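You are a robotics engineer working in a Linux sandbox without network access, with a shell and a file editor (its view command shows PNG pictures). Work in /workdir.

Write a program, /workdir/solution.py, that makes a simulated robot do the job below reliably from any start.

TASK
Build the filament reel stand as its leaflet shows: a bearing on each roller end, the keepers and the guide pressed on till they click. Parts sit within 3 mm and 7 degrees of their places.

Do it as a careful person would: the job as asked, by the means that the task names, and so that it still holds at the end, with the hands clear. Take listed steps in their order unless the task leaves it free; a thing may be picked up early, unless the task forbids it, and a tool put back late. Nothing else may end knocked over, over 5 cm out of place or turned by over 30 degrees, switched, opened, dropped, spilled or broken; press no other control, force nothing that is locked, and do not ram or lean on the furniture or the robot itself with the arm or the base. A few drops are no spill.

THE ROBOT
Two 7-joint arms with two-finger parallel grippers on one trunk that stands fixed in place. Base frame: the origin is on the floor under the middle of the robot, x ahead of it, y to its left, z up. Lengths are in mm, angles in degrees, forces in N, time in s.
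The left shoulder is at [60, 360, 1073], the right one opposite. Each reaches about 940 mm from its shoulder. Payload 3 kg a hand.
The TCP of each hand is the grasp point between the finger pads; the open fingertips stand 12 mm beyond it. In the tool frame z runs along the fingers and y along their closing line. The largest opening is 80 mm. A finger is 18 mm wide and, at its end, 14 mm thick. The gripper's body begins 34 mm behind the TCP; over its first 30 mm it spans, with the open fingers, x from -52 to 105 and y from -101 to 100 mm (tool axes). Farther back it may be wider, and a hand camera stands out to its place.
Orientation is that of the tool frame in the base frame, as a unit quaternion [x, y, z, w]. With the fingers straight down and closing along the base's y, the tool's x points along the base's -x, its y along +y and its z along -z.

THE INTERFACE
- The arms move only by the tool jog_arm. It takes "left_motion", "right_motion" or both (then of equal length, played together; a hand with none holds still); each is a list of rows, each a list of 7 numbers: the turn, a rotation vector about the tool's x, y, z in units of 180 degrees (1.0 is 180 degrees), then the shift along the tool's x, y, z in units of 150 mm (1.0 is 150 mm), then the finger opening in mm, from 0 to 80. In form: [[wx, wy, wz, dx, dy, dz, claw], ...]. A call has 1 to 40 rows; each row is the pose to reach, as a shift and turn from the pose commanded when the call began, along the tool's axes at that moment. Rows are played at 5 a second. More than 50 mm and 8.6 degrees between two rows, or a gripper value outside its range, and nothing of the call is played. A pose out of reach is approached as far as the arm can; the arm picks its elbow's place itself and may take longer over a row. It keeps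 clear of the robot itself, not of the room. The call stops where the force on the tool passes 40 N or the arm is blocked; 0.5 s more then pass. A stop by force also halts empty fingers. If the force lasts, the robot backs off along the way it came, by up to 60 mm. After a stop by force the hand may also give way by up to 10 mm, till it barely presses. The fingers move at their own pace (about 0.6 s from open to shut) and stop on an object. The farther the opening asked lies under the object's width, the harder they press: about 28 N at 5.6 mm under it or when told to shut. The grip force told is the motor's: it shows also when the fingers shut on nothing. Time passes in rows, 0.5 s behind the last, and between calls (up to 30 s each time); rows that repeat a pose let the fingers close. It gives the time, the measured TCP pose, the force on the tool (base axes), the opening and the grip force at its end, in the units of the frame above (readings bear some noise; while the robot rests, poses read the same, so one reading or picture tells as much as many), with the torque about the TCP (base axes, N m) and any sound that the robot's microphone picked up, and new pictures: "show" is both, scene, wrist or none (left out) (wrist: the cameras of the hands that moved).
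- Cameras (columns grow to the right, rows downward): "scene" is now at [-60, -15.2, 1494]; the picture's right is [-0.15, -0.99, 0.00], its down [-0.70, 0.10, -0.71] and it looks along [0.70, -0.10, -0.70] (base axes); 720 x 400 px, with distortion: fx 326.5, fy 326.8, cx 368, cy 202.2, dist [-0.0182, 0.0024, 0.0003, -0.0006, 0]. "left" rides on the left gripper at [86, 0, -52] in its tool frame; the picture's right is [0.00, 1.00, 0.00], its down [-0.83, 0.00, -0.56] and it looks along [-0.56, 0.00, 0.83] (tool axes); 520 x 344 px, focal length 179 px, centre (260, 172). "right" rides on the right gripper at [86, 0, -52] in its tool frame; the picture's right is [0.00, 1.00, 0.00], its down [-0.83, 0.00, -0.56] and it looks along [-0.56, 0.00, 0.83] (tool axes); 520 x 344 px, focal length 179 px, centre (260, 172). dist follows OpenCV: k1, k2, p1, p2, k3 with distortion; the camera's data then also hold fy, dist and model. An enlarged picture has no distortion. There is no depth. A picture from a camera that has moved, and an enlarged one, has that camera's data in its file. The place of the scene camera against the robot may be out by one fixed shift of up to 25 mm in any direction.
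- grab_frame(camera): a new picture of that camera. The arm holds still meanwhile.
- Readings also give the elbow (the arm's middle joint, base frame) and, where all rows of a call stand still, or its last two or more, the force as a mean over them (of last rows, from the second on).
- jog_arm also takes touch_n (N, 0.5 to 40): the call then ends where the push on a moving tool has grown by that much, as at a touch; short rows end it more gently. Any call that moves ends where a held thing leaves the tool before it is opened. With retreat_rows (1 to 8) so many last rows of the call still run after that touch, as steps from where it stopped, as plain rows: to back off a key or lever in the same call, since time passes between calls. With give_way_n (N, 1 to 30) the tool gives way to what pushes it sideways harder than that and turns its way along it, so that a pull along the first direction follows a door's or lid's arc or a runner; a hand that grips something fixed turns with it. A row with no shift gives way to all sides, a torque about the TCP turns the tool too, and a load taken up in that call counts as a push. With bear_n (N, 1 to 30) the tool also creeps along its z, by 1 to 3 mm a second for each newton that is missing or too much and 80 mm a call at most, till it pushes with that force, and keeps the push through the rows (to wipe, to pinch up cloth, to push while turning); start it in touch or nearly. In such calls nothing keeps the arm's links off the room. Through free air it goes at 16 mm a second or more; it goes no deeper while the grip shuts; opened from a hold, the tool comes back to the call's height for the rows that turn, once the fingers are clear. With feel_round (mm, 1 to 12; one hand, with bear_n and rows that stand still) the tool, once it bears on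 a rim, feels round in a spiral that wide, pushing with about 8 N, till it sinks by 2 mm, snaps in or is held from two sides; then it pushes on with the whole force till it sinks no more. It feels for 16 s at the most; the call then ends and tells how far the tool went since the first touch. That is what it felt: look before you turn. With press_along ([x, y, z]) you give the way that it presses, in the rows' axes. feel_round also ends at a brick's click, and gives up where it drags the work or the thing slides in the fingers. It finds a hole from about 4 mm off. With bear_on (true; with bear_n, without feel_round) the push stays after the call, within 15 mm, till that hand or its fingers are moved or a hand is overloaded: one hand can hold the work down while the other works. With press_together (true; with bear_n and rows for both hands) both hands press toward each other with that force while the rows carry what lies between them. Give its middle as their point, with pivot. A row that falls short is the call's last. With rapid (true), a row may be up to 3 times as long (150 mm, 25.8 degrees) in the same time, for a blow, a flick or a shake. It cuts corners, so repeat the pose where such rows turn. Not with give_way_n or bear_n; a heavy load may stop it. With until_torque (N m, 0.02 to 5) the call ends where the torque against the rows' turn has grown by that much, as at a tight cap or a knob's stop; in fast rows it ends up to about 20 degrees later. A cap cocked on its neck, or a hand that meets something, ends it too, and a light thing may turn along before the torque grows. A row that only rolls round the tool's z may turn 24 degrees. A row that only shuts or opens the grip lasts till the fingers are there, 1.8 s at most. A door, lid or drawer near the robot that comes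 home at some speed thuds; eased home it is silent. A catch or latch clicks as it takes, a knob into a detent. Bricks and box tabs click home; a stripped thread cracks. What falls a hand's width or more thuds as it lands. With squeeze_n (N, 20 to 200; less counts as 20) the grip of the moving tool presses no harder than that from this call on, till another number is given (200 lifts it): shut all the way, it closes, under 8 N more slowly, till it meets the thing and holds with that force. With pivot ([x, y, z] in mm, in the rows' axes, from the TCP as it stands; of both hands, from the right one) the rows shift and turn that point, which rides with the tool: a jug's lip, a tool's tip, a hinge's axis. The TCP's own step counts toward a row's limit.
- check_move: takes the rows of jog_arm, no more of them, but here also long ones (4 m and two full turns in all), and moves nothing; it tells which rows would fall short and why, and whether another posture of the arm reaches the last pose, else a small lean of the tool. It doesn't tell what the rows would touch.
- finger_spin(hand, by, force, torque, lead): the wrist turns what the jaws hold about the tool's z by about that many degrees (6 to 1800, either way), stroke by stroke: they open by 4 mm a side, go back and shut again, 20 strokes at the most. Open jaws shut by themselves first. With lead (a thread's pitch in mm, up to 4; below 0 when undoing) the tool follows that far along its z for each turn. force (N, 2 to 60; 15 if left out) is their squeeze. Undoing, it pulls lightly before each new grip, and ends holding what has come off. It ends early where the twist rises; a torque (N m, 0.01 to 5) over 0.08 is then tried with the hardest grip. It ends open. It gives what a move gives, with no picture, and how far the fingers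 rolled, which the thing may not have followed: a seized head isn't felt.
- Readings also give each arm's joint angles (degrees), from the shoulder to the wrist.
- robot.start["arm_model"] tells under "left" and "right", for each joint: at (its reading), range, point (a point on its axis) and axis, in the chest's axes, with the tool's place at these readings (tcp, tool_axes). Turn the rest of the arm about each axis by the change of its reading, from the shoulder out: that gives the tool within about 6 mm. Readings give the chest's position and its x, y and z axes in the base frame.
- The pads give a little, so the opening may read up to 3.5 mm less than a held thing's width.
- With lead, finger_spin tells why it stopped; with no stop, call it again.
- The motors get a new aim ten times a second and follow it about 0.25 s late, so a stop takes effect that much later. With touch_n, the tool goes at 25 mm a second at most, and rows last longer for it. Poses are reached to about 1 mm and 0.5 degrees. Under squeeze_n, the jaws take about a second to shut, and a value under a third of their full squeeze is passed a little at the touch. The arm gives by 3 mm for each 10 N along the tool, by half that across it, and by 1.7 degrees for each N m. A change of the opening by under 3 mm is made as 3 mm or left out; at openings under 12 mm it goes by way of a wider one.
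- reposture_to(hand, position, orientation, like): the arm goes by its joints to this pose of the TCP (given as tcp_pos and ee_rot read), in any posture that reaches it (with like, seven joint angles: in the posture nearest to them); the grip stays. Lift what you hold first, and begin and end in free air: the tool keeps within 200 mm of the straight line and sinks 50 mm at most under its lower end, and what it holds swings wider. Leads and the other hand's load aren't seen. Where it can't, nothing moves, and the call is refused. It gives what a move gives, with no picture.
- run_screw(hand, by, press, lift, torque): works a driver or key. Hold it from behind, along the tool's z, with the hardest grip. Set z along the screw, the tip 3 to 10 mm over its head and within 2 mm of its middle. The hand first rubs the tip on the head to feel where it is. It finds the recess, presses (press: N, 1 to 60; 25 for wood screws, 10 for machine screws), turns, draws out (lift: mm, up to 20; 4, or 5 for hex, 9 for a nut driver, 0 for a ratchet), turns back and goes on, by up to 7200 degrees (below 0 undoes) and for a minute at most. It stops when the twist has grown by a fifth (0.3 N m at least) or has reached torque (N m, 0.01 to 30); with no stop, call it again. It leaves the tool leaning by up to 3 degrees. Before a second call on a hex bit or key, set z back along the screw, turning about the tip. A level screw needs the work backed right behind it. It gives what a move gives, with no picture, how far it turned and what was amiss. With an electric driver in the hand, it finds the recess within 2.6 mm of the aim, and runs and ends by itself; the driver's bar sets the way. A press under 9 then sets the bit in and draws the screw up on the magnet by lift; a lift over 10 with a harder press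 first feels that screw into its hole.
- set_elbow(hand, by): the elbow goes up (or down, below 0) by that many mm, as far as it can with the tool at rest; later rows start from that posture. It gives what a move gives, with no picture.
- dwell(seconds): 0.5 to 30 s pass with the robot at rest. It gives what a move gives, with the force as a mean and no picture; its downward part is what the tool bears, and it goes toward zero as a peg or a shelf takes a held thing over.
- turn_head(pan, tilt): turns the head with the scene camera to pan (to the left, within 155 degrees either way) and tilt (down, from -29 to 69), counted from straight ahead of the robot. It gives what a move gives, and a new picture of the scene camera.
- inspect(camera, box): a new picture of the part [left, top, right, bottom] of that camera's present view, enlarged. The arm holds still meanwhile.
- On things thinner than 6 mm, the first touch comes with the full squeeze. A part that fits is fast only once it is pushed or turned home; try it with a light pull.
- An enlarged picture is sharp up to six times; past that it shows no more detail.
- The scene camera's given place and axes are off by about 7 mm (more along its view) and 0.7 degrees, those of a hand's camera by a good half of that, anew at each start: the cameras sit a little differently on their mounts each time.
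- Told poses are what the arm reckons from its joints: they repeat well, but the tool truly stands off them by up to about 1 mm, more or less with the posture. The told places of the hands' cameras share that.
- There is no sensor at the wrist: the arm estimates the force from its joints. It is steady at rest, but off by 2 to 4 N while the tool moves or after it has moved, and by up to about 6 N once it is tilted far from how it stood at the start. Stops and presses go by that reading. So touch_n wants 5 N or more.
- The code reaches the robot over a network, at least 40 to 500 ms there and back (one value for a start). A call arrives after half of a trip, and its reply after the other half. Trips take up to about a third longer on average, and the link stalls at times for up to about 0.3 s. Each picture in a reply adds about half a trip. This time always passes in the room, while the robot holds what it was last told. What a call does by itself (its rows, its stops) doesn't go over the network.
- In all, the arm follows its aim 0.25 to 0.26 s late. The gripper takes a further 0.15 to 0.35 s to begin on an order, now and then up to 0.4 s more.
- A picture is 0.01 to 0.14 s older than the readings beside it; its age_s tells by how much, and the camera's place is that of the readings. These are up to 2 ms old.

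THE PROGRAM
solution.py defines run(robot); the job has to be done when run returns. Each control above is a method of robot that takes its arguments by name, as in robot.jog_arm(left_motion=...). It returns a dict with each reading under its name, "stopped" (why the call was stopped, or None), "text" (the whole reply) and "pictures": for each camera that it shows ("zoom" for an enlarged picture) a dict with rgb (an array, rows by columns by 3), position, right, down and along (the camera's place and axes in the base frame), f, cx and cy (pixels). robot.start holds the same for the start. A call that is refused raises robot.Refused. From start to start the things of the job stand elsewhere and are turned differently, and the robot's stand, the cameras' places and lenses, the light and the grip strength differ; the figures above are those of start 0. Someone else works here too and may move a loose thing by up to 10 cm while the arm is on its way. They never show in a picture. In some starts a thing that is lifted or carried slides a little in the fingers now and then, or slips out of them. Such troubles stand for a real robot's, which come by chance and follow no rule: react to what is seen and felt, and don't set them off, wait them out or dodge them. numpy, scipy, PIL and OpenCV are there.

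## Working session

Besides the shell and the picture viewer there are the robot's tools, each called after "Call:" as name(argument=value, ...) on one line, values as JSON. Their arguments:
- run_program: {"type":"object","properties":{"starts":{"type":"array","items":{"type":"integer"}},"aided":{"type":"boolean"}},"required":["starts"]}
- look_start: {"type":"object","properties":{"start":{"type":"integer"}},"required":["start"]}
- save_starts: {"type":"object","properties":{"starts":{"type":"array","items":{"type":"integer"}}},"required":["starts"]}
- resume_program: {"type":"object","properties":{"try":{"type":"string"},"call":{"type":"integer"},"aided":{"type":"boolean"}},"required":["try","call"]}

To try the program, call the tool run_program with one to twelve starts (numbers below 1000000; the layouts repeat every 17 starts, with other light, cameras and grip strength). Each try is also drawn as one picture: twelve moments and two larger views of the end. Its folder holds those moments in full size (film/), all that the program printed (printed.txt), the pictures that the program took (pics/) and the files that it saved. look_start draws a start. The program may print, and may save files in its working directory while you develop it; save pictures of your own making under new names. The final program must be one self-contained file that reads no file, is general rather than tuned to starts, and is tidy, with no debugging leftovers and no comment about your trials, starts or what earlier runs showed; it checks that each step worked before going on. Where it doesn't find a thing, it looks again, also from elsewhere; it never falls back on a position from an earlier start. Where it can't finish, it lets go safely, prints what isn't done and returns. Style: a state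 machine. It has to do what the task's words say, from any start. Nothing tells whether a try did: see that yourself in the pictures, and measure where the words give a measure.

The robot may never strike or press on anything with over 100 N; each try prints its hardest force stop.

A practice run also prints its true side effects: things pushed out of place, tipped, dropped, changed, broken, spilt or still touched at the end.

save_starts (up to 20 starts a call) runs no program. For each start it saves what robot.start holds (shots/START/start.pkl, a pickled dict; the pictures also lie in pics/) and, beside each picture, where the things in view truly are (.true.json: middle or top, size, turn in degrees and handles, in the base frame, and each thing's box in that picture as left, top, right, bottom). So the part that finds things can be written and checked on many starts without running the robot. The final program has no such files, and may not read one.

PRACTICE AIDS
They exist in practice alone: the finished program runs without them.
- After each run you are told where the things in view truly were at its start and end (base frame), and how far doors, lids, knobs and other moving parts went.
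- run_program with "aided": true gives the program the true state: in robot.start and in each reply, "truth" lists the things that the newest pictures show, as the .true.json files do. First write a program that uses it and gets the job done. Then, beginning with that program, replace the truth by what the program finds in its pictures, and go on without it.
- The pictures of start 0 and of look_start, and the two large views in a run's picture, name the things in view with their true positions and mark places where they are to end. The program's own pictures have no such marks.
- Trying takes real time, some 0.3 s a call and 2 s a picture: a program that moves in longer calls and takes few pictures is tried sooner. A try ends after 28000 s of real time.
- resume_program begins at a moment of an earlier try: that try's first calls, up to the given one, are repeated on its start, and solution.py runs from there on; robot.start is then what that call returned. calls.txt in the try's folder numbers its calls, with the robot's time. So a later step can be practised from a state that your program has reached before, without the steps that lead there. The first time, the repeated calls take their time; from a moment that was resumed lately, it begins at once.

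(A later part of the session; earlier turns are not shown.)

Call:
run_program(starts=[204,205,206,207,208,209,210,211,212,213])

```text
start 204: the program ran to its end; ended at 821 s after 515 calls; force stops 0; side effects: none; picture: runs/056_start204/film.png
truly, at the start (base frame, mm): reel stand base middle [635.0, -92.0, 751.0], turned 112.0 degrees; side cheek middle [799.0, -99.0, 764.0], turned -104.0 degrees; side cheek middle [652.0, -251.0, 764.0], turned -7.0 degrees; reel roller middle [790.0, 222.0, 770.0], turned -63.0 degrees; black-sealed bearing middle [642.0, 144.0, 761.0], turned -63.0 degrees; black-sealed bearing middle [671.0, 87.0, 761.0], turned -63.0 degrees; reel roller middle [822.0, 159.0, 770.0], turned -63.0 degrees; black-sealed bearing middle [692.0, 169.0, 761.0], turned -63.0 degrees; black-sealed bearing middle [720.0, 112.0, 761.0], turned -63.0 degrees; guide post middle [851.0, -266.0, 767.0], turned -145.0 degrees; bearing keeper middle [651.0, -324.0, 761.0], turned -10.0 degrees; bearing keeper middle [643.0, -371.0, 761.0], turned -10.0 degrees; filament guide middle [771.0, -399.0, 754.0], turned 51.0 degrees; keeper board middle [647.0, -349.0, 750.0], turned -100.0 degrees; roller parts board middle [751.0, 163.0, 752.0], turned -63.0 degrees
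truly, at the end (base frame, mm): reel stand base middle [707.0, -192.0, 751.0], turned -164.0 degrees; side cheek middle [710.0, -141.0, 772.0], turned 16.0 degrees; side cheek middle [736.0, -233.0, 771.0], turned -164.0 degrees; reel roller middle [670.0, -201.0, 774.0], turned 16.0 degrees; black-sealed bearing middle [790.0, -220.0, 773.0], turned -164.0 degrees; black-sealed bearing middle [656.0, -153.0, 773.0], turned -164.0 degrees; reel roller middle [776.0, -171.0, 774.0], turned 16.0 degrees; black-sealed bearing middle [762.0, -123.0, 773.0], turned 15.0 degrees; black-sealed bearing middle [684.0, -251.0, 773.0], turned -164.0 degrees; guide post middle [621.0, -216.0, 775.0], turned 16.0 degrees; bearing keeper middle [709.0, -139.0, 789.0], turned 16.0 degrees; bearing keeper middle [737.0, -235.0, 789.0], turned -164.0 degrees; filament guide middle [621.0, -216.0, 808.0], turned -164.0 degrees
Setback: the bearing left the right hand
Setback: the bearing left the right hand
Setback: the base left the right hand
The stand is built.

start 205: the program ran to its end; ended at 659 s after 389 calls; force stops 0; side effects: none; picture: runs/056_start205/film.png
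truly, at the start (base frame, mm): reel stand base middle [703.0, -63.0, 751.0], turned 94.0 degrees; side cheek middle [833.0, -103.0, 764.0], turned -89.0 degrees; side cheek middle [635.0, -271.0, 764.0], turned -10.0 degrees; reel roller middle [745.0, 179.0, 770.0], turned -92.0 degrees; black-sealed bearing middle [578.0, 182.0, 761.0], turned -92.0 degrees; black-sealed bearing middle [575.0, 118.0, 761.0], turned -92.0 degrees; reel roller middle [742.0, 109.0, 770.0], turned -92.0 degrees; black-sealed bearing middle [632.0, 180.0, 761.0], turned -92.0 degrees; black-sealed bearing middle [630.0, 116.0, 761.0], turned -92.0 degrees; guide post middle [774.0, -379.0, 767.0], turned 164.0 degrees; bearing keeper middle [656.0, -342.0, 761.0], turned 0.0 degrees; bearing keeper middle [656.0, -390.0, 761.0], turned 0.0 degrees; filament guide middle [778.0, -298.0, 754.0], turned -61.0 degrees; keeper board middle [656.0, -368.0, 750.0], turned -90.0 degrees; roller parts board middle [681.0, 146.0, 752.0], turned -92.0 degrees
truly, at the end (base frame, mm): reel stand base middle [694.0, -94.0, 751.0], turned 1.0 degrees; side cheek middle [678.0, -143.0, 771.0], turned -179.0 degrees; side cheek middle [677.0, -46.0, 771.0], turned 1.0 degrees; reel roller middle [623.0, -96.0, 774.0], turned -179.0 degrees; black-sealed bearing middle [733.0, -145.0, 773.0], turned -179.0 degrees; black-sealed bearing middle [732.0, -43.0, 773.0], turned -179.0 degrees; reel roller middle [733.0, -95.0, 774.0], turned -179.0 degrees; black-sealed bearing middle [623.0, -146.0, 773.0], turned -179.0 degrees; black-sealed bearing middle [622.0, -44.0, 773.0], turned 1.0 degrees; guide post middle [784.0, -93.0, 775.0], turned -89.0 degrees; bearing keeper middle [678.0, -144.0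, 789.0], turned -179.0 degrees; bearing keeper middle [677.0, -45.0, 789.0], turned 1.0 degrees; filament guide middle [784.0, -93.0, 808.0], turned -179.0 degrees
The stand is built.

start 206: the program ran to its end; ended at 616 s after 416 calls; force stops 0; side effects: none; picture: runs/056_start206/film.png
truly, at the start (base frame, mm): reel stand base middle [702.0, -87.0, 751.0], turned 58.0 degrees; side cheek middle [873.0, -123.0, 764.0], turned -106.0 degrees; side cheek middle [672.0, -255.0, 764.0], turned 4.0 degrees; reel roller middle [826.0, 189.0, 770.0], turned -81.0 degrees; black-sealed bearing middle [661.0, 161.0, 761.0], turned -81.0 degrees; black-sealed bearing middle [671.0, 97.0, 761.0], turned -81.0 degrees; reel roller middle [837.0, 120.0, 770.0], turned -81.0 degrees; black-sealed bearing middle [716.0, 169.0, 761.0], turned -81.0 degrees; black-sealed bearing middle [725.0, 106.0, 761.0], turned -81.0 degrees; guide post middle [567.0, -44.0, 767.0], turned 179.0 degrees; bearing keeper middle [645.0, -337.0, 761.0], turned -12.0 degrees; bearing keeper middle [636.0, -384.0, 761.0], turned -12.0 degrees; filament guide middle [768.0, -337.0, 754.0], turned 28.0 degrees; keeper board middle [640.0, -363.0, 750.0], turned -102.0 degrees; roller parts board middle [770.0, 145.0, 752.0], turned -81.0 degrees
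truly, at the end (base frame, mm): reel stand base middle [691.0, -115.0, 751.0], turned 0.0 degrees; side cheek middle [675.0, -163.0, 771.0], turned -180.0 degrees; side cheek middle [675.0, -67.0, 771.0], turned 0.0 degrees; reel roller middle [730.0, -115.0, 774.0], turned -180.0 degrees; black-sealed bearing middle [620.0, -65.0, 773.0], turned 0.0 degrees; black-sealed bearing middle [620.0, -166.0, 773.0], turned -180.0 degrees; reel roller middle [620.0, -116.0, 774.0], turned -180.0 degrees; black-sealed bearing middle [730.0, -65.0, 773.0], turned -180.0 degrees; black-sealed bearing middle [730.0, -165.0, 773.0], turned -180.0 degrees; guide post middle [781.0, -115.0, 775.0], turned 0.0 degrees; bearing keeper middle [675.0, -165.0, 789.0], turned -180.0 degrees; bearing keeper middle [675.0, -65.0, 789.0], turned 0.0 degrees; filament guide middle [781.0, -115.0, 808.0], turned 0.0 degrees
Setback: the keeper does not go home
The stand is built.

start 207: the program ran to its end; ended at 740 s after 492 calls; force stops 0; side effects: none; picture: runs/056_start207/film.png
truly, at the start (base frame, mm): reel stand base middle [654.0, -179.0, 751.0], turned -54.0 degrees; side cheek middle [878.0, -159.0, 764.0], turned -112.0 degrees; side cheek middle [622.0, -348.0, 764.0], turned 16.0 degrees; reel roller middle [755.0, 90.0, 770.0], turned -93.0 degrees; black-sealed bearing middle [588.0, 94.0, 761.0], turned -93.0 degrees; black-sealed bearing middle [585.0, 30.0, 761.0], turned -93.0 degrees; reel roller middle [752.0, 20.0, 770.0], turned -93.0 degrees; black-sealed bearing middle [643.0, 92.0, 761.0], turned -93.0 degrees; black-sealed bearing middle [640.0, 28.0, 761.0], turned -93.0 degrees; guide post middle [866.0, -288.0, 767.0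], turned 113.0 degrees; bearing keeper middle [679.0, -425.0, 761.0], turned 7.0 degrees; bearing keeper middle [685.0, -473.0, 761.0], turned 7.0 degrees; filament guide middle [814.0, -523.0, 754.0], turned -115.0 degrees; keeper board middle [682.0, -450.0, 750.0], turned -83.0 degrees; roller parts board middle [691.0, 57.0, 752.0], turned -93.0 degrees
truly, at the end (base frame, mm): reel stand base middle [637.0, -147.0, 751.0], turned -179.0 degrees; side cheek middle [655.0, -195.0, 772.0], turned -179.0 degrees; side cheek middle [653.0, -99.0, 771.0], turned 1.0 degrees; reel roller middle [599.0, -149.0, 774.0], turned 1.0 degrees; black-sealed bearing middle [600.0, -199.0, 773.0], turned -179.0 degrees; black-sealed bearing middle [710.0, -197.0, 773.0], turned -179.0 degrees; reel roller middle [709.0, -148.0, 774.0], turned -179.0 degrees; black-sealed bearing middle [708.0, -96.0, 773.0], turned 1.0 degrees; black-sealed bearing middle [598.0, -97.0, 774.0], turned -179.0 degrees; guide post middle [548.0, -148.0, 775.0], turned -179.0 degrees; bearing keeper middle [655.0, -197.0, 789.0], turned -179.0 degrees; bearing keeper middle [653.0, -97.0, 789.0], turned 1.0 degrees; filament guide middle [548.0, -148.0, 808.0], turned 1.0 degrees
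Setback: the keeper left the right hand
Setback: the keeper left the right hand
The stand is built.

start 208: the program ran to its end; ended at 647 s after 402 calls; force stops 0; side effects: none; picture: runs/056_start208/film.png
truly, at the start (base frame, mm): reel stand base middle [670.0, -64.0, 751.0], turned -116.0 degrees; side cheek middle [877.0, -93.0, 764.0], turned -109.0 degrees; side cheek middle [753.0, -285.0, 764.0], turned -2.0 degrees; reel roller middle [813.0, 196.0, 770.0], turned -88.0 degrees; black-sealed bearing middle [646.0, 188.0, 761.0], turned -88.0 degrees; black-sealed bearing middle [648.0, 124.0, 761.0], turned -88.0 degrees; reel roller middle [815.0, 126.0, 770.0], turned -88.0 degrees; black-sealed bearing middle [701.0, 190.0, 761.0], turned -88.0 degrees; black-sealed bearing middle [703.0, 126.0, 761.0], turned -88.0 degrees; guide post middle [779.0, -249.0, 767.0], turned 125.0 degrees; bearing keeper middle [689.0, -367.0, 761.0], turned 18.0 degrees; bearing keeper middle [703.0, -413.0, 761.0], turned 18.0 degrees; filament guide middle [898.0, -272.0, 754.0], turned 20.0 degrees; roller parts board middle [752.0, 159.0, 752.0], turned -88.0 degrees; keeper board middle [696.0, -392.0, 750.0], turned -72.0 degrees; sun gear middle [827.0, 408.0, 780.0], turned -90.0 degrees
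truly, at the end (base frame, mm): reel stand base middle [660.0, -77.0, 751.0], turned -179.0 degrees; side cheek middle [678.0, -126.0, 772.0], turned -179.0 degrees; side cheek middle [676.0, -29.0, 771.0], turned 1.0 degrees; reel roller middle [732.0, -77.0, 774.0], turned -179.0 degrees; black-sealed bearing middle [731.0, -26.0, 773.0], turned -179.0 degrees; black-sealed bearing middle [621.0, -28.0, 773.0], turned 1.0 degrees; reel roller middle [622.0, -79.0, 774.0], turned -179.0 degrees; black-sealed bearing middle [623.0, -129.0, 773.0], turned -177.0 degrees; black-sealed bearing middle [733.0, -127.0, 773.0], turned -177.0 degrees; guide post middle [571.0, -79.0, 775.0], turned -179.0 degrees; bearing keeper middle [678.0, -127.0, 789.0], turned -179.0 degrees; bearing keeper middle [676.0, -27.0, 789.0], turned 1.0 degrees; filament guide middle [571.0, -79.0, 808.0], turned -179.0 degrees
The stand is built.

start 209: the program ran to its end; ended at 592 s after 391 calls; force stops 0; side effects: none; picture: runs/056_start209/film.png
truly, at the start (base frame, mm): reel stand base middle [655.0, -211.0, 751.0], turned 104.0 degrees; side cheek middle [870.0, -236.0, 764.0], turned -110.0 degrees; side cheek middle [713.0, -382.0, 764.0], turned -10.0 degrees; reel roller middle [774.0, 105.0, 770.0], turned -61.0 degrees; black-sealed bearing middle [630.0, 21.0, 761.0], turned -61.0 degrees; black-sealed bearing middle [661.0, -35.0, 761.0], turned -61.0 degrees; reel roller middle [808.0, 44.0, 770.0], turned -61.0 degrees; black-sealed bearing middle [678.0, 48.0, 761.0], turned -61.0 degrees; black-sealed bearing middle [709.0, -8.0, 761.0], turned -61.0 degrees; guide post middle [826.0, -124.0, 767.0], turned 134.0 degrees; bearing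 keeper middle [692.0, -451.0, 761.0], turned 8.0 degrees; bearing keeper middle [699.0, -499.0, 761.0], turned 8.0 degrees; filament guide middle [770.0, -143.0, 754.0], turned -78.0 degrees; keeper board middle [696.0, -477.0, 750.0], turned -82.0 degrees; roller parts board middle [737.0, 44.0, 752.0], turned -61.0 degrees; sun gear middle [827.0, 308.0, 780.0], turned -90.0 degrees
truly, at the end (base frame, mm): reel stand base middle [648.0, -184.0, 751.0], turned 1.0 degrees; side cheek middle [632.0, -232.0, 772.0], turned -179.0 degrees; side cheek middle [630.0, -136.0, 771.0], turned 1.0 degrees; reel roller middle [686.0, -185.0, 774.0], turned -179.0 degrees; black-sealed bearing middle [685.0, -133.0, 773.0], turned 1.0 degrees; black-sealed bearing middle [577.0, -236.0, 773.0], turned -180.0 degrees; reel roller middle [576.0, -186.0, 774.0], turned -179.0 degrees; black-sealed bearing middle [687.0, -234.0, 773.0], turned 180.0 degrees; black-sealed bearing middle [575.0, -134.0, 773.0], turned 1.0 degrees; guide post middle [737.0, -183.0, 775.0], turned 91.0 degrees; bearing keeper middle [632.0, -234.0, 789.0], turned -179.0 degrees; bearing keeper middle [630.0, -134.0, 789.0], turned 1.0 degrees; filament guide middle [737.0, -183.0, 808.0], turned 1.0 degrees
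The stand is built.

start 210: the program ran to its end; ended at 710 s after 446 calls; force stops 0; side effects: none; picture: runs/056_start210/film.png
truly, at the start (base frame, mm): reel stand base middle [656.0, -101.0, 751.0], turned 168.0 degrees; side cheek middle [826.0, -116.0, 764.0], turned -78.0 degrees; side cheek middle [639.0, -262.0, 764.0], turned 0.0 degrees; reel roller middle [733.0, 180.0, 770.0], turned -64.0 degrees; black-sealed bearing middle [584.0, 103.0, 761.0], turned -64.0 degrees; black-sealed bearing middle [613.0, 45.0, 761.0], turned -64.0 degrees; reel roller middle [764.0, 117.0, 770.0], turned -64.0 degrees; black-sealed bearing middle [634.0, 127.0, 761.0], turned -64.0 degrees; black-sealed bearing middle [662.0, 70.0, 761.0], turned -64.0 degrees; guide post middle [696.0, -455.0, 767.0], turned -97.0 degrees; bearing keeper middle [772.0, -329.0, 761.0], turned -14.0 degrees; bearing keeper middle [760.0, -376.0, 761.0], turned -14.0 degrees; filament guide middle [805.0, -234.0, 754.0], turned -14.0 degrees; keeper board middle [766.0, -354.0, 750.0], turned -104.0 degrees; roller parts board middle [693.0, 121.0, 752.0], turned -64.0 degrees
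truly, at the end (base frame, mm): reel stand base middle [638.0, -128.0, 751.0], turned 165.0 degrees; side cheek middle [667.0, -85.0, 772.0], turned -15.0 degrees; side cheek middle [642.0, -178.0, 771.0], turned 165.0 degrees; reel roller middle [708.0, -145.0, 774.0], turned -15.0 degrees; black-sealed bearing middle [695.0, -194.0, 773.0], turned 165.0 degrees; black-sealed bearing middle [721.0, -96.0, 773.0], turned -15.0 degrees; reel roller middle [602.0, -117.0, 774.0], turned 165.0 degrees; black-sealed bearing middle [614.0, -69.0, 773.0], turned 166.0 degrees; black-sealed bearing middle [589.0, -167.0, 773.0], turned 166.0 degrees; guide post middle [552.0, -105.0, 775.0], turned 75.0 degrees; bearing keeper middle [667.0, -84.0, 789.0], turned -15.0 degrees; bearing keeper middle [642.0, -180.0, 789.0], turned 165.0 degrees; filament guide middle [552.0, -105.0, 808.0], turned 165.0 degrees
Setback: the cheek left the right hand
Setback: the bearing left the right hand
The stand is built.

start 211: the program ran to its end; ended at 704 s after 434 calls; force stops 0; side effects: none; picture: runs/056_start211/film.png
truly, at the start (base frame, mm): reel stand base middle [677.0, -79.0, 751.0], turned -50.0 degrees; side cheek middle [859.0, -159.0, 764.0], turned -79.0 degrees; side cheek middle [724.0, -272.0, 764.0], turned -5.0 degrees; reel roller middle [755.0, 177.0, 770.0], turned -97.0 degrees; black-sealed bearing middle [589.0, 195.0, 761.0], turned -97.0 degrees; black-sealed bearing middle [581.0, 131.0, 761.0], turned -97.0 degrees; reel roller middle [746.0, 108.0, 770.0], turned -97.0 degrees; black-sealed bearing middle [643.0, 188.0, 761.0], turned -97.0 degrees; black-sealed bearing middle [635.0, 124.0, 761.0], turned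 -97.0 degrees; guide post middle [874.0, -391.0, 767.0], turned -108.0 degrees; bearing keeper middle [677.0, -326.0, 761.0], turned -5.0 degrees; bearing keeper middle [673.0, -374.0, 761.0], turned -5.0 degrees; filament guide middle [782.0, -493.0, 754.0], turned 72.0 degrees; roller parts board middle [689.0, 150.0, 752.0], turned -97.0 degrees; keeper board middle [674.0, -352.0, 750.0], turned -95.0 degrees
truly, at the end (base frame, mm): reel stand base middle [653.0, -99.0, 751.0], turned -1.0 degrees; side cheek middle [637.0, -51.0, 771.0], turned -1.0 degrees; side cheek middle [636.0, -147.0, 772.0], turned 179.0 degrees; reel roller middle [691.0, -101.0, 774.0], turned -1.0 degrees; black-sealed bearing middle [692.0, -49.0, 773.0], turned -1.0 degrees; black-sealed bearing middle [582.0, -47.0, 773.0], turned -1.0 degrees; reel roller middle [581.0, -99.0, 774.0], turned -1.0 degrees; black-sealed bearing middle [580.0, -149.0, 773.0], turned 179.0 degrees; black-sealed bearing middle [690.0, -151.0, 773.0], turned 179.0 degrees; guide post middle [742.0, -100.0, 775.0], turned -91.0 degrees; bearing keeper middle [636.0, -149.0, 789.0], turned 179.0 degrees; bearing keeper middle [637.0, -49.0, 789.0], turned -1.0 degrees; filament guide middle [742.0, -100.0, 808.0], turned 179.0 degrees
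Setback: the bearing left the right hand
The stand is built.

start 212: the program ran to its end; ended at 595 s after 385 calls; force stops 0; side effects: none; picture: runs/056_start212/film.png
truly, at the start (base frame, mm): reel stand base middle [661.0, -119.0, 751.0], turned -169.0 degrees; side cheek middle [829.0, -79.0, 764.0], turned -68.0 degrees; side cheek middle [724.0, -261.0, 764.0], turned -18.0 degrees; reel roller middle [747.0, 180.0, 770.0], turned -91.0 degrees; black-sealed bearing middle [580.0, 179.0, 761.0], turned -91.0 degrees; black-sealed bearing middle [579.0, 115.0, 761.0], turned -91.0 degrees; reel roller middle [746.0, 110.0, 770.0], turned -91.0 degrees; black-sealed bearing middle [635.0, 178.0, 761.0], turned -91.0 degrees; black-sealed bearing middle [634.0, 114.0, 761.0], turned -91.0 degrees; guide post middle [862.0, -247.0, 767.0], turned -151.0 degrees; bearing keeper middle [767.0, -352.0, 761.0], turned 2.0 degrees; bearing keeper middle [768.0, -400.0, 761.0], turned 2.0 degrees; filament guide middle [836.0, -291.0, 754.0], turned -153.0 degrees; roller parts board middle [684.0, 146.0, 752.0], turned -91.0 degrees; sun gear middle [827.0, 408.0, 780.0], turned -90.0 degrees; keeper board middle [767.0, -378.0, 750.0], turned -88.0 degrees
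truly, at the end (base frame, mm): reel stand base middle [662.0, -119.0, 751.0], turned -169.0 degrees; side cheek middle [670.0, -69.0, 771.0], turned 11.0 degrees; side cheek middle [688.0, -164.0, 772.0], turned -169.0 degrees; reel roller middle [733.0, -107.0, 774.0], turned -169.0 degrees; black-sealed bearing middle [615.0, -77.0, 773.0], turned 11.0 degrees; black-sealed bearing middle [743.0, -156.0, 773.0], turned -169.0 degrees; reel roller middle [625.0, -128.0, 774.0], turned -169.0 degrees; black-sealed bearing middle [723.0, -56.0, 773.0], turned -169.0 degrees; black-sealed bearing middle [635.0, -177.0, 774.0], turned -169.0 degrees; guide post middle [575.0, -136.0, 775.0], turned -169.0 degrees; bearing keeper middle [688.0, -165.0, 789.0], turned -169.0 degrees; bearing keeper middle [669.0, -67.0, 789.0], turned 11.0 degrees; filament guide middle [575.0, -136.0, 808.0], turned -169.0 degrees
The stand is built.

start 213: the program ran to its end; ended at 706 s after 406 calls; force stops 0; side effects: none; picture: runs/056_start213/film.png
truly, at the start (base frame, mm): reel stand base middle [649.0, -92.0, 751.0], turned -89.0 degrees; side cheek middle [750.0, -59.0, 764.0], turned -87.0 degrees; side cheek middle [738.0, -257.0, 764.0], turned -6.0 degrees; reel roller middle [812.0, 161.0, 770.0], turned -91.0 degrees; black-sealed bearing middle [645.0, 160.0, 761.0], turned -91.0 degrees; black-sealed bearing middle [644.0, 96.0, 761.0], turned -91.0 degrees; reel roller middle [811.0, 91.0, 770.0], turned -91.0 degrees; black-sealed bearing middle [700.0, 159.0, 761.0], turned -91.0 degrees; black-sealed bearing middle [699.0, 95.0, 761.0], turned -91.0 degrees; guide post middle [554.0, -118.0, 767.0], turned -154.0 degrees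; bearing keeper middle [665.0, -325.0, 761.0], turned 7.0 degrees; bearing keeper middle [671.0, -372.0, 761.0], turned 7.0 degrees; filament guide middle [797.0, -196.0, 754.0], turned -74.0 degrees; roller parts board middle [750.0, 126.0, 752.0], turned -91.0 degrees; keeper board middle [668.0, -350.0, 750.0], turned -83.0 degrees
truly, at the end (base frame, mm): reel stand base middle [682.0, -79.0, 751.0], turned -179.0 degrees; side cheek middle [700.0, -127.0, 771.0], turned -179.0 degrees; side cheek middle [699.0, -31.0, 771.0], turned 1.0 degrees; reel roller middle [645.0, -80.0, 774.0], turned 1.0 degrees; black-sealed bearing middle [645.0, -130.0, 773.0], turned -179.0 degrees; black-sealed bearing middle [754.0, -28.0, 773.0], turned 1.0 degrees; reel roller middle [754.0, -79.0, 774.0], turned 1.0 degrees; black-sealed bearing middle [644.0, -29.0, 773.0], turned 1.0 degrees; black-sealed bearing middle [755.0, -129.0, 774.0], turned 0.0 degrees; guide post middle [593.0, -79.0, 775.0], turned 1.0 degrees; bearing keeper middle [700.0, -128.0, 789.0], turned -179.0 degrees; bearing keeper middle [699.0, -29.0, 789.0], turned 1.0 degrees; filament guide middle [593.0, -79.0, 808.0], turned 1.0 degrees
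The stand is built.
```

```bash
cd /workdir && cmp solution.py exp/final_v2.py && echo same && wc -l solution.py && ls runs | tail -12 && grep -n "open(\|np.load\|pickle\|imread\|imwrite" solution.py | head
```

```text
same
2520 solution.py
055_start173
055_start174
056_start204
056_start205
056_start206
056_start207
056_start208
056_start209
056_start210
056_start211
056_start212
056_start213
```

View /workdir/runs/056_start204/film.png

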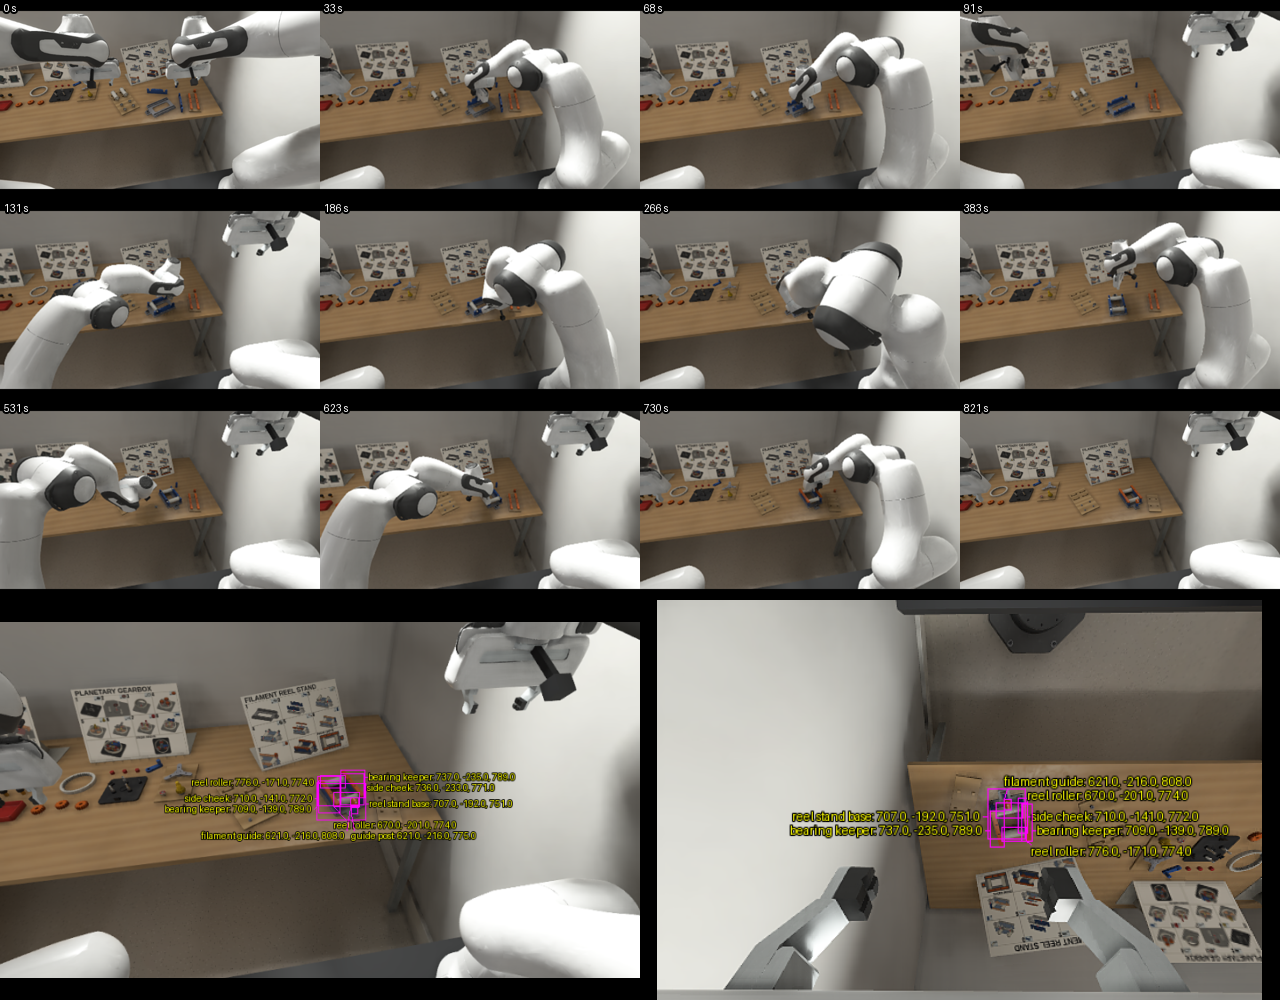

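Call:
run_program(starts=[214,215,216,217,218,219,220])

```text
start 214: the program ran to its end; ended at 563 s after 390 calls; force stops 0; side effects: none; picture: runs/057_start214/film.png
truly, at the start (base frame, mm): reel stand base middle [679.0, -118.0, 751.0], turned 27.0 degrees; side cheek middle [841.0, -89.0, 764.0], turned -96.0 degrees; side cheek middle [704.0, -260.0, 764.0], turned -7.0 degrees; reel roller middle [765.0, 190.0, 770.0], turned -86.0 degrees; black-sealed bearing middle [599.0, 175.0, 761.0], turned -86.0 degrees; black-sealed bearing middle [603.0, 111.0, 761.0], turned -86.0 degrees; reel roller middle [770.0, 121.0, 770.0], turned -86.0 degrees; black-sealed bearing middle [654.0, 179.0, 761.0], turned -86.0 degrees; black-sealed bearing middle [658.0, 115.0, 761.0], turned -86.0 degrees; guide post middle [798.0, -323.0, 767.0], turned -151.0 degrees; bearing keeper middle [678.0, -317.0, 761.0], turned 6.0 degrees; bearing keeper middle [683.0, -365.0, 761.0], turned 6.0 degrees; filament guide middle [858.0, -239.0, 754.0], turned 143.0 degrees; roller parts board middle [706.0, 151.0, 752.0], turned -86.0 degrees; sun gear middle [827.0, 408.0, 780.0], turned -90.0 degrees; keeper board middle [681.0, -343.0, 750.0], turned -84.0 degrees
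truly, at the end (base frame, mm): reel stand base middle [694.0, -94.0, 751.0], turned 1.0 degrees; side cheek middle [677.0, -47.0, 771.0], turned 1.0 degrees; side cheek middle [678.0, -143.0, 771.0], turned -179.0 degrees; reel roller middle [732.0, -95.0, 774.0], turned -180.0 degrees; black-sealed bearing middle [732.0, -44.0, 773.0], turned -179.0 degrees; black-sealed bearing middle [733.0, -145.0, 773.0], turned -179.0 degrees; reel roller middle [622.0, -96.0, 774.0], turned -180.0 degrees; black-sealed bearing middle [622.0, -45.0, 773.0], turned 0.0 degrees; black-sealed bearing middle [623.0, -146.0, 773.0], turned -179.0 degrees; guide post middle [784.0, -93.0, 775.0], turned 1.0 degrees; bearing keeper middle [678.0, -145.0, 789.0], turned -180.0 degrees; bearing keeper middle [677.0, -45.0, 789.0], turned 0.0 degrees; filament guide middle [784.0, -93.0, 808.0], turned -179.0 degrees
The stand is built.

start 215: the program ran to its end; ended at 625 s after 395 calls; force stops 0; side effects: none; picture: runs/057_start215/film.png
truly, at the start (base frame, mm): reel stand base middle [694.0, -91.0, 751.0], turned 2.0 degrees; side cheek middle [848.0, -117.0, 764.0], turned -85.0 degrees; side cheek middle [640.0, -216.0, 764.0], turned -11.0 degrees; reel roller middle [819.0, 183.0, 770.0], turned -95.0 degrees; black-sealed bearing middle [653.0, 195.0, 761.0], turned -95.0 degrees; black-sealed bearing middle [647.0, 131.0, 761.0], turned -95.0 degrees; reel roller middle [813.0, 113.0, 770.0], turned -95.0 degrees; black-sealed bearing middle [708.0, 190.0, 761.0], turned -95.0 degrees; black-sealed bearing middle [702.0, 126.0, 761.0], turned -95.0 degrees; guide post middle [555.0, -348.0, 767.0], turned -77.0 degrees; bearing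 keeper middle [739.0, -316.0, 761.0], turned -6.0 degrees; bearing keeper middle [734.0, -363.0, 761.0], turned -6.0 degrees; filament guide middle [769.0, -184.0, 754.0], turned 86.0 degrees; keeper board middle [736.0, -341.0, 750.0], turned -96.0 degrees; roller parts board middle [755.0, 153.0, 752.0], turned -95.0 degrees
truly, at the end (base frame, mm): reel stand base middle [673.0, -77.0, 751.0], turned 1.0 degrees; side cheek middle [655.0, -29.0, 771.0], turned 1.0 degrees; side cheek middle [657.0, -125.0, 771.0], turned -179.0 degrees; reel roller middle [601.0, -79.0, 774.0], turned 1.0 degrees; black-sealed bearing middle [710.0, -26.0, 773.0], turned -179.0 degrees; black-sealed bearing middle [712.0, -127.0, 774.0], turned -179.0 degrees; reel roller middle [711.0, -78.0, 774.0], turned -179.0 degrees; black-sealed bearing middle [600.0, -28.0, 773.0], turned -179.0 degrees; black-sealed bearing middle [602.0, -129.0, 773.0], turned -179.0 degrees; guide post middle [762.0, -75.0, 775.0], turned -89.0 degrees; bearing keeper middle [657.0, -127.0, 789.0], turned -179.0 degrees; bearing keeper middle [655.0, -28.0, 789.0], turned 1.0 degrees; filament guide middle [762.0, -75.0, 808.0], turned 1.0 degrees
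The stand is built.

start 216: the program ran to its end; ended at 597 s after 392 calls; force stops 0; side effects: none; picture: runs/057_start216/film.png
truly, at the start (base frame, mm): reel stand base middle [720.0, -125.0, 751.0], turned -84.0 degrees; side cheek middle [829.0, -61.0, 764.0], turned -101.0 degrees; side cheek middle [628.0, -283.0, 764.0], turned -6.0 degrees; reel roller middle [768.0, 182.0, 770.0], turned -86.0 degrees; black-sealed bearing middle [602.0, 166.0, 761.0], turned -86.0 degrees; black-sealed bearing middle [607.0, 102.0, 761.0], turned -86.0 degrees; reel roller middle [774.0, 112.0, 770.0], turned -86.0 degrees; black-sealed bearing middle [657.0, 170.0, 761.0], turned -86.0 degrees; black-sealed bearing middle [662.0, 106.0, 761.0], turned -86.0 degrees; guide post middle [609.0, -190.0, 767.0], turned -127.0 degrees; bearing keeper middle [677.0, -344.0, 761.0], turned -10.0 degrees; bearing keeper middle [669.0, -391.0, 761.0], turned -10.0 degrees; filament guide middle [801.0, -295.0, 754.0], turned 133.0 degrees; roller parts board middle [709.0, 142.0, 752.0], turned -86.0 degrees; keeper board middle [672.0, -369.0, 750.0], turned -100.0 degrees; sun gear middle [827.0, 408.0, 780.0], turned -90.0 degrees
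truly, at the end (base frame, mm): reel stand base middle [664.0, -68.0, 751.0], turned -149.0 degrees; side cheek middle [703.0, -101.0, 772.0], turned -149.0 degrees; side cheek middle [654.0, -18.0, 771.0], turned 31.0 degrees; reel roller middle [631.0, -89.0, 774.0], turned -149.0 degrees; black-sealed bearing middle [657.0, -132.0, 773.0], turned -149.0 degrees; black-sealed bearing middle [752.0, -75.0, 773.0], turned -149.0 degrees; reel roller middle [726.0, -32.0, 774.0], turned -149.0 degrees; black-sealed bearing middle [605.0, -44.0, 773.0], turned 31.0 degrees; black-sealed bearing middle [699.0, 12.0, 773.0], turned 31.0 degrees; guide post middle [587.0, -114.0, 775.0], turned 31.0 degrees; bearing keeper middle [704.0, -102.0, 789.0], turned -149.0 degrees; bearing keeper middle [653.0, -17.0, 789.0], turned 31.0 degrees; filament guide middle [587.0, -114.0, 808.0], turned 31.0 degrees
The stand is built.

start 217: the program ran to its end; ended at 645 s after 420 calls; force stops 0; side effects: none; picture: runs/057_start217/film.png
truly, at the start (base frame, mm): reel stand base middle [690.0, -86.0, 751.0], turned 166.0 degrees; side cheek middle [860.0, -68.0, 764.0], turned -90.0 degrees; side cheek middle [739.0, -229.0, 764.0], turned -16.0 degrees; reel roller middle [777.0, 186.0, 770.0], turned -79.0 degrees; black-sealed bearing middle [614.0, 151.0, 761.0], turned -79.0 degrees; black-sealed bearing middle [626.0, 88.0, 761.0], turned -79.0 degrees; reel roller middle [791.0, 117.0, 770.0], turned -79.0 degrees; black-sealed bearing middle [668.0, 161.0, 761.0], turned -79.0 degrees; black-sealed bearing middle [680.0, 99.0, 761.0], turned -79.0 degrees; guide post middle [623.0, -226.0, 767.0], turned 170.0 degrees; bearing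 keeper middle [666.0, -356.0, 761.0], turned -26.0 degrees; bearing keeper middle [645.0, -399.0, 761.0], turned -26.0 degrees; filament guide middle [884.0, -361.0, 754.0], turned -144.0 degrees; roller parts board middle [723.0, 139.0, 752.0], turned -79.0 degrees; keeper board middle [655.0, -379.0, 750.0], turned -116.0 degrees; sun gear middle [827.0, 408.0, 780.0], turned -90.0 degrees
truly, at the end (base frame, mm): reel stand base middle [659.0, -65.0, 751.0], turned -166.0 degrees; side cheek middle [664.0, -14.0, 771.0], turned 14.0 degrees; side cheek middle [688.0, -107.0, 771.0], turned -166.0 degrees; reel roller middle [729.0, -48.0, 774.0], turned -166.0 degrees; black-sealed bearing middle [635.0, -124.0, 773.0], turned -166.0 degrees; black-sealed bearing middle [610.0, -25.0, 773.0], turned 15.0 degrees; reel roller middle [623.0, -75.0, 774.0], turned -166.0 degrees; black-sealed bearing middle [717.0, 2.0, 773.0], turned -165.0 degrees; black-sealed bearing middle [742.0, -96.0, 773.0], turned -166.0 degrees; guide post middle [573.0, -87.0, 775.0], turned -165.0 degrees; bearing keeper middle [688.0, -109.0, 789.0], turned -166.0 degrees; bearing keeper middle [664.0, -12.0, 789.0], turned 14.0 degrees; filament guide middle [573.0, -87.0, 808.0], turned 15.0 degrees
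Setback: the seat of the keeper is not seen
The stand is built.

start 218: the program ran to its end; ended at 680 s after 393 calls; force stops 0; side effects: none; picture: runs/057_start218/film.png
truly, at the start (base frame, mm): reel stand base middle [680.0, -111.0, 751.0], turned 107.0 degrees; side cheek middle [832.0, -81.0, 764.0], turned -85.0 degrees; side cheek middle [695.0, -263.0, 764.0], turned 0.0 degrees; reel roller middle [790.0, 181.0, 770.0], turned -98.0 degrees; black-sealed bearing middle [624.0, 202.0, 761.0], turned -98.0 degrees; black-sealed bearing middle [615.0, 139.0, 761.0], turned -98.0 degrees; reel roller middle [780.0, 112.0, 770.0], turned -98.0 degrees; black-sealed bearing middle [679.0, 194.0, 761.0], turned -98.0 degrees; black-sealed bearing middle [670.0, 131.0, 761.0], turned -98.0 degrees; guide post middle [902.0, -99.0, 767.0], turned 133.0 degrees; bearing keeper middle [815.0, -362.0, 761.0], turned -32.0 degrees; bearing keeper middle [789.0, -403.0, 761.0], turned -32.0 degrees; filament guide middle [805.0, -245.0, 754.0], turned -119.0 degrees; roller parts board middle [724.0, 156.0, 752.0], turned -98.0 degrees; keeper board middle [801.0, -384.0, 750.0], turned -122.0 degrees; sun gear middle [827.0, 408.0, 780.0], turned -90.0 degrees
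truly, at the end (base frame, mm): reel stand base middle [658.0, -133.0, 751.0], turned 180.0 degrees; side cheek middle [675.0, -85.0, 772.0], turned 0.0 degrees; side cheek middle [674.0, -181.0, 771.0], turned 180.0 degrees; reel roller middle [730.0, -133.0, 774.0], turned 0.0 degrees; black-sealed bearing middle [730.0, -83.0, 773.0], turned -1.0 degrees; black-sealed bearing middle [619.0, -184.0, 773.0], turned 180.0 degrees; reel roller middle [620.0, -132.0, 774.0], turned 180.0 degrees; black-sealed bearing middle [620.0, -82.0, 773.0], turned -2.0 degrees; black-sealed bearing middle [729.0, -184.0, 773.0], turned 180.0 degrees; guide post middle [569.0, -133.0, 775.0], turned 90.0 degrees; bearing keeper middle [675.0, -83.0, 789.0], turned 0.0 degrees; bearing keeper middle [674.0, -183.0, 789.0], turned 180.0 degrees; filament guide middle [569.0, -133.0, 808.0], turned 179.0 degrees
The stand is built.

start 219: the program ran to its end; ended at 738 s after 406 calls; force stops 0; side effects: none; picture: runs/057_start219/film.png
truly, at the start (base frame, mm): reel stand base middle [686.0, -123.0, 751.0], turned 175.0 degrees; side cheek middle [860.0, -26.0, 764.0], turned -103.0 degrees; side cheek middle [709.0, -308.0, 764.0], turned 14.0 degrees; reel roller middle [738.0, 161.0, 770.0], turned -86.0 degrees; black-sealed bearing middle [571.0, 145.0, 761.0], turned -86.0 degrees; black-sealed bearing middle [576.0, 81.0, 761.0], turned -86.0 degrees; reel roller middle [743.0, 91.0, 770.0], turned -86.0 degrees; black-sealed bearing middle [626.0, 149.0, 761.0], turned -86.0 degrees; black-sealed bearing middle [631.0, 85.0, 761.0], turned -86.0 degrees; guide post middle [844.0, -221.0, 767.0], turned -86.0 degrees; bearing keeper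 middle [733.0, -381.0, 761.0], turned -8.0 degrees; bearing keeper middle [726.0, -429.0, 761.0], turned -8.0 degrees; filament guide middle [908.0, -335.0, 754.0], turned -82.0 degrees; roller parts board middle [679.0, 121.0, 752.0], turned -86.0 degrees; keeper board middle [730.0, -407.0, 750.0], turned -98.0 degrees
truly, at the end (base frame, mm): reel stand base middle [680.0, -150.0, 751.0], turned 180.0 degrees; side cheek middle [697.0, -102.0, 771.0], turned 0.0 degrees; side cheek middle [697.0, -198.0, 771.0], turned 180.0 degrees; reel roller middle [752.0, -151.0, 774.0], turned -1.0 degrees; black-sealed bearing middle [642.0, -99.0, 773.0], turned 180.0 degrees; black-sealed bearing middle [752.0, -202.0, 773.0], turned 180.0 degrees; reel roller middle [642.0, -151.0, 774.0], turned 0.0 degrees; black-sealed bearing middle [753.0, -99.0, 773.0], turned 176.0 degrees; black-sealed bearing middle [642.0, -201.0, 773.0], turned 180.0 degrees; guide post middle [591.0, -149.0, 775.0], turned 90.0 degrees; bearing keeper middle [697.0, -200.0, 789.0], turned 179.0 degrees; bearing keeper middle [697.0, -100.0, 789.0], turned 0.0 degrees; filament guide middle [591.0, -149.0, 808.0], turned 180.0 degrees
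The stand is built.

start 220: the program ran to its end; ended at 651 s after 442 calls; force stops 0; side effects: none; picture: runs/057_start220/film.png
truly, at the start (base frame, mm): reel stand base middle [672.0, -109.0, 751.0], turned 118.0 degrees; side cheek middle [857.0, -114.0, 764.0], turned -96.0 degrees; side cheek middle [653.0, -258.0, 764.0], turned 0.0 degrees; reel roller middle [767.0, 168.0, 770.0], turned -104.0 degrees; black-sealed bearing middle [604.0, 205.0, 761.0], turned -104.0 degrees; black-sealed bearing middle [589.0, 143.0, 761.0], turned -104.0 degrees; reel roller middle [750.0, 100.0, 770.0], turned -104.0 degrees; black-sealed bearing middle [657.0, 192.0, 761.0], turned -104.0 degrees; black-sealed bearing middle [642.0, 130.0, 761.0], turned -104.0 degrees; guide post middle [850.0, -358.0, 767.0], turned 4.0 degrees; bearing keeper middle [664.0, -346.0, 761.0], turned 12.0 degrees; bearing keeper middle [675.0, -393.0, 761.0], turned 12.0 degrees; filament guide middle [906.0, -317.0, 754.0], turned 97.0 degrees; keeper board middle [670.0, -371.0, 750.0], turned -78.0 degrees; roller parts board middle [698.0, 149.0, 752.0], turned -104.0 degrees; sun gear middle [827.0, 408.0, 780.0], turned -90.0 degrees
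truly, at the end (base frame, mm): reel stand base middle [661.0, -134.0, 751.0], turned 179.0 degrees; side cheek middle [679.0, -86.0, 771.0], turned -1.0 degrees; side cheek middle [677.0, -182.0, 771.0], turned 179.0 degrees; reel roller middle [733.0, -136.0, 774.0], turned 179.0 degrees; black-sealed bearing middle [734.0, -84.0, 773.0], turned -1.0 degrees; black-sealed bearing middle [732.0, -186.0, 773.0], turned 179.0 degrees; reel roller middle [623.0, -134.0, 774.0], turned 179.0 degrees; black-sealed bearing middle [624.0, -83.0, 773.0], turned -1.0 degrees; black-sealed bearing middle [622.0, -184.0, 773.0], turned 179.0 degrees; guide post middle [572.0, -132.0, 775.0], turned -1.0 degrees; bearing keeper middle [677.0, -184.0, 789.0], turned 179.0 degrees; bearing keeper middle [679.0, -84.0, 789.0], turned -1.0 degrees; filament guide middle [572.0, -132.0, 808.0], turned 0.0 degrees
Setback: the fingers did not close well on the guide
The stand is built.
```

```bash
cd /workdir && ls runs/057_start214 && head -5 runs/057_start214/calls.txt | cut -c1-300; for d in runs/056_start2* runs/057_start2*; do echo "== $d: clicks $(grep -ci click $d/calls.txt)  thuds $(grep -ci thud $d/calls.txt)"; grep -i "thud\|left the\|leaves\|slip\|crack" $d/calls.txt | cut -c1-220; cat $d/printed.txt; done
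```

```text
calls.txt
film
film.png
pics
printed.txt
solution.py
1 2.2 s reposture_to
2 2.3 s inspect
3 2.5 s inspect
4 5.0 s reposture_to
5 5.1 s inspect
== runs/056_start204: clicks 0  thuds 0
Setback: the bearing left the right hand
Setback: the bearing left the right hand
Setback: the base left the right hand
The stand is built.
== runs/056_start205: clicks 0  thuds 0
The stand is built.
== runs/056_start206: clicks 0  thuds 0
Setback: the keeper does not go home
The stand is built.
== runs/056_start207: clicks 0  thuds 0
Setback: the keeper left the right hand
Setback: the keeper left the right hand
The stand is built.
== runs/056_start208: clicks 0  thuds 0
The stand is built.
== runs/056_start209: clicks 0  thuds 0
The stand is built.
== runs/056_start210: clicks 0  thuds 0
Setback: the cheek left the right hand
Setback: the bearing left the right hand
The stand is built.
== runs/056_start211: clicks 0  thuds 0
Setback: the bearing left the right hand
The stand is built.
== runs/056_start212: clicks 0  thuds 0
The stand is built.
== runs/056_start213: clicks 0  thuds 0
The stand is built.
== runs/057_start214: clicks 0  thuds 0
The stand is built.
== runs/057_start215: clicks 0  thuds 0
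The stand is built.
== runs/057_start216: clicks 0  thuds 0
The stand is built.
== runs/057_start217: clicks 0  thuds 0
Setback: the seat of the keeper is not seen
The stand is built.
== runs/057_start218: clicks 0  thuds 0
The stand is built.
== runs/057_start219: clicks 0  thuds 0
The stand is built.
== runs/057_start220: clicks 0  thuds 0
Setback: the fingers did not close well on the guide
The stand is built.
```

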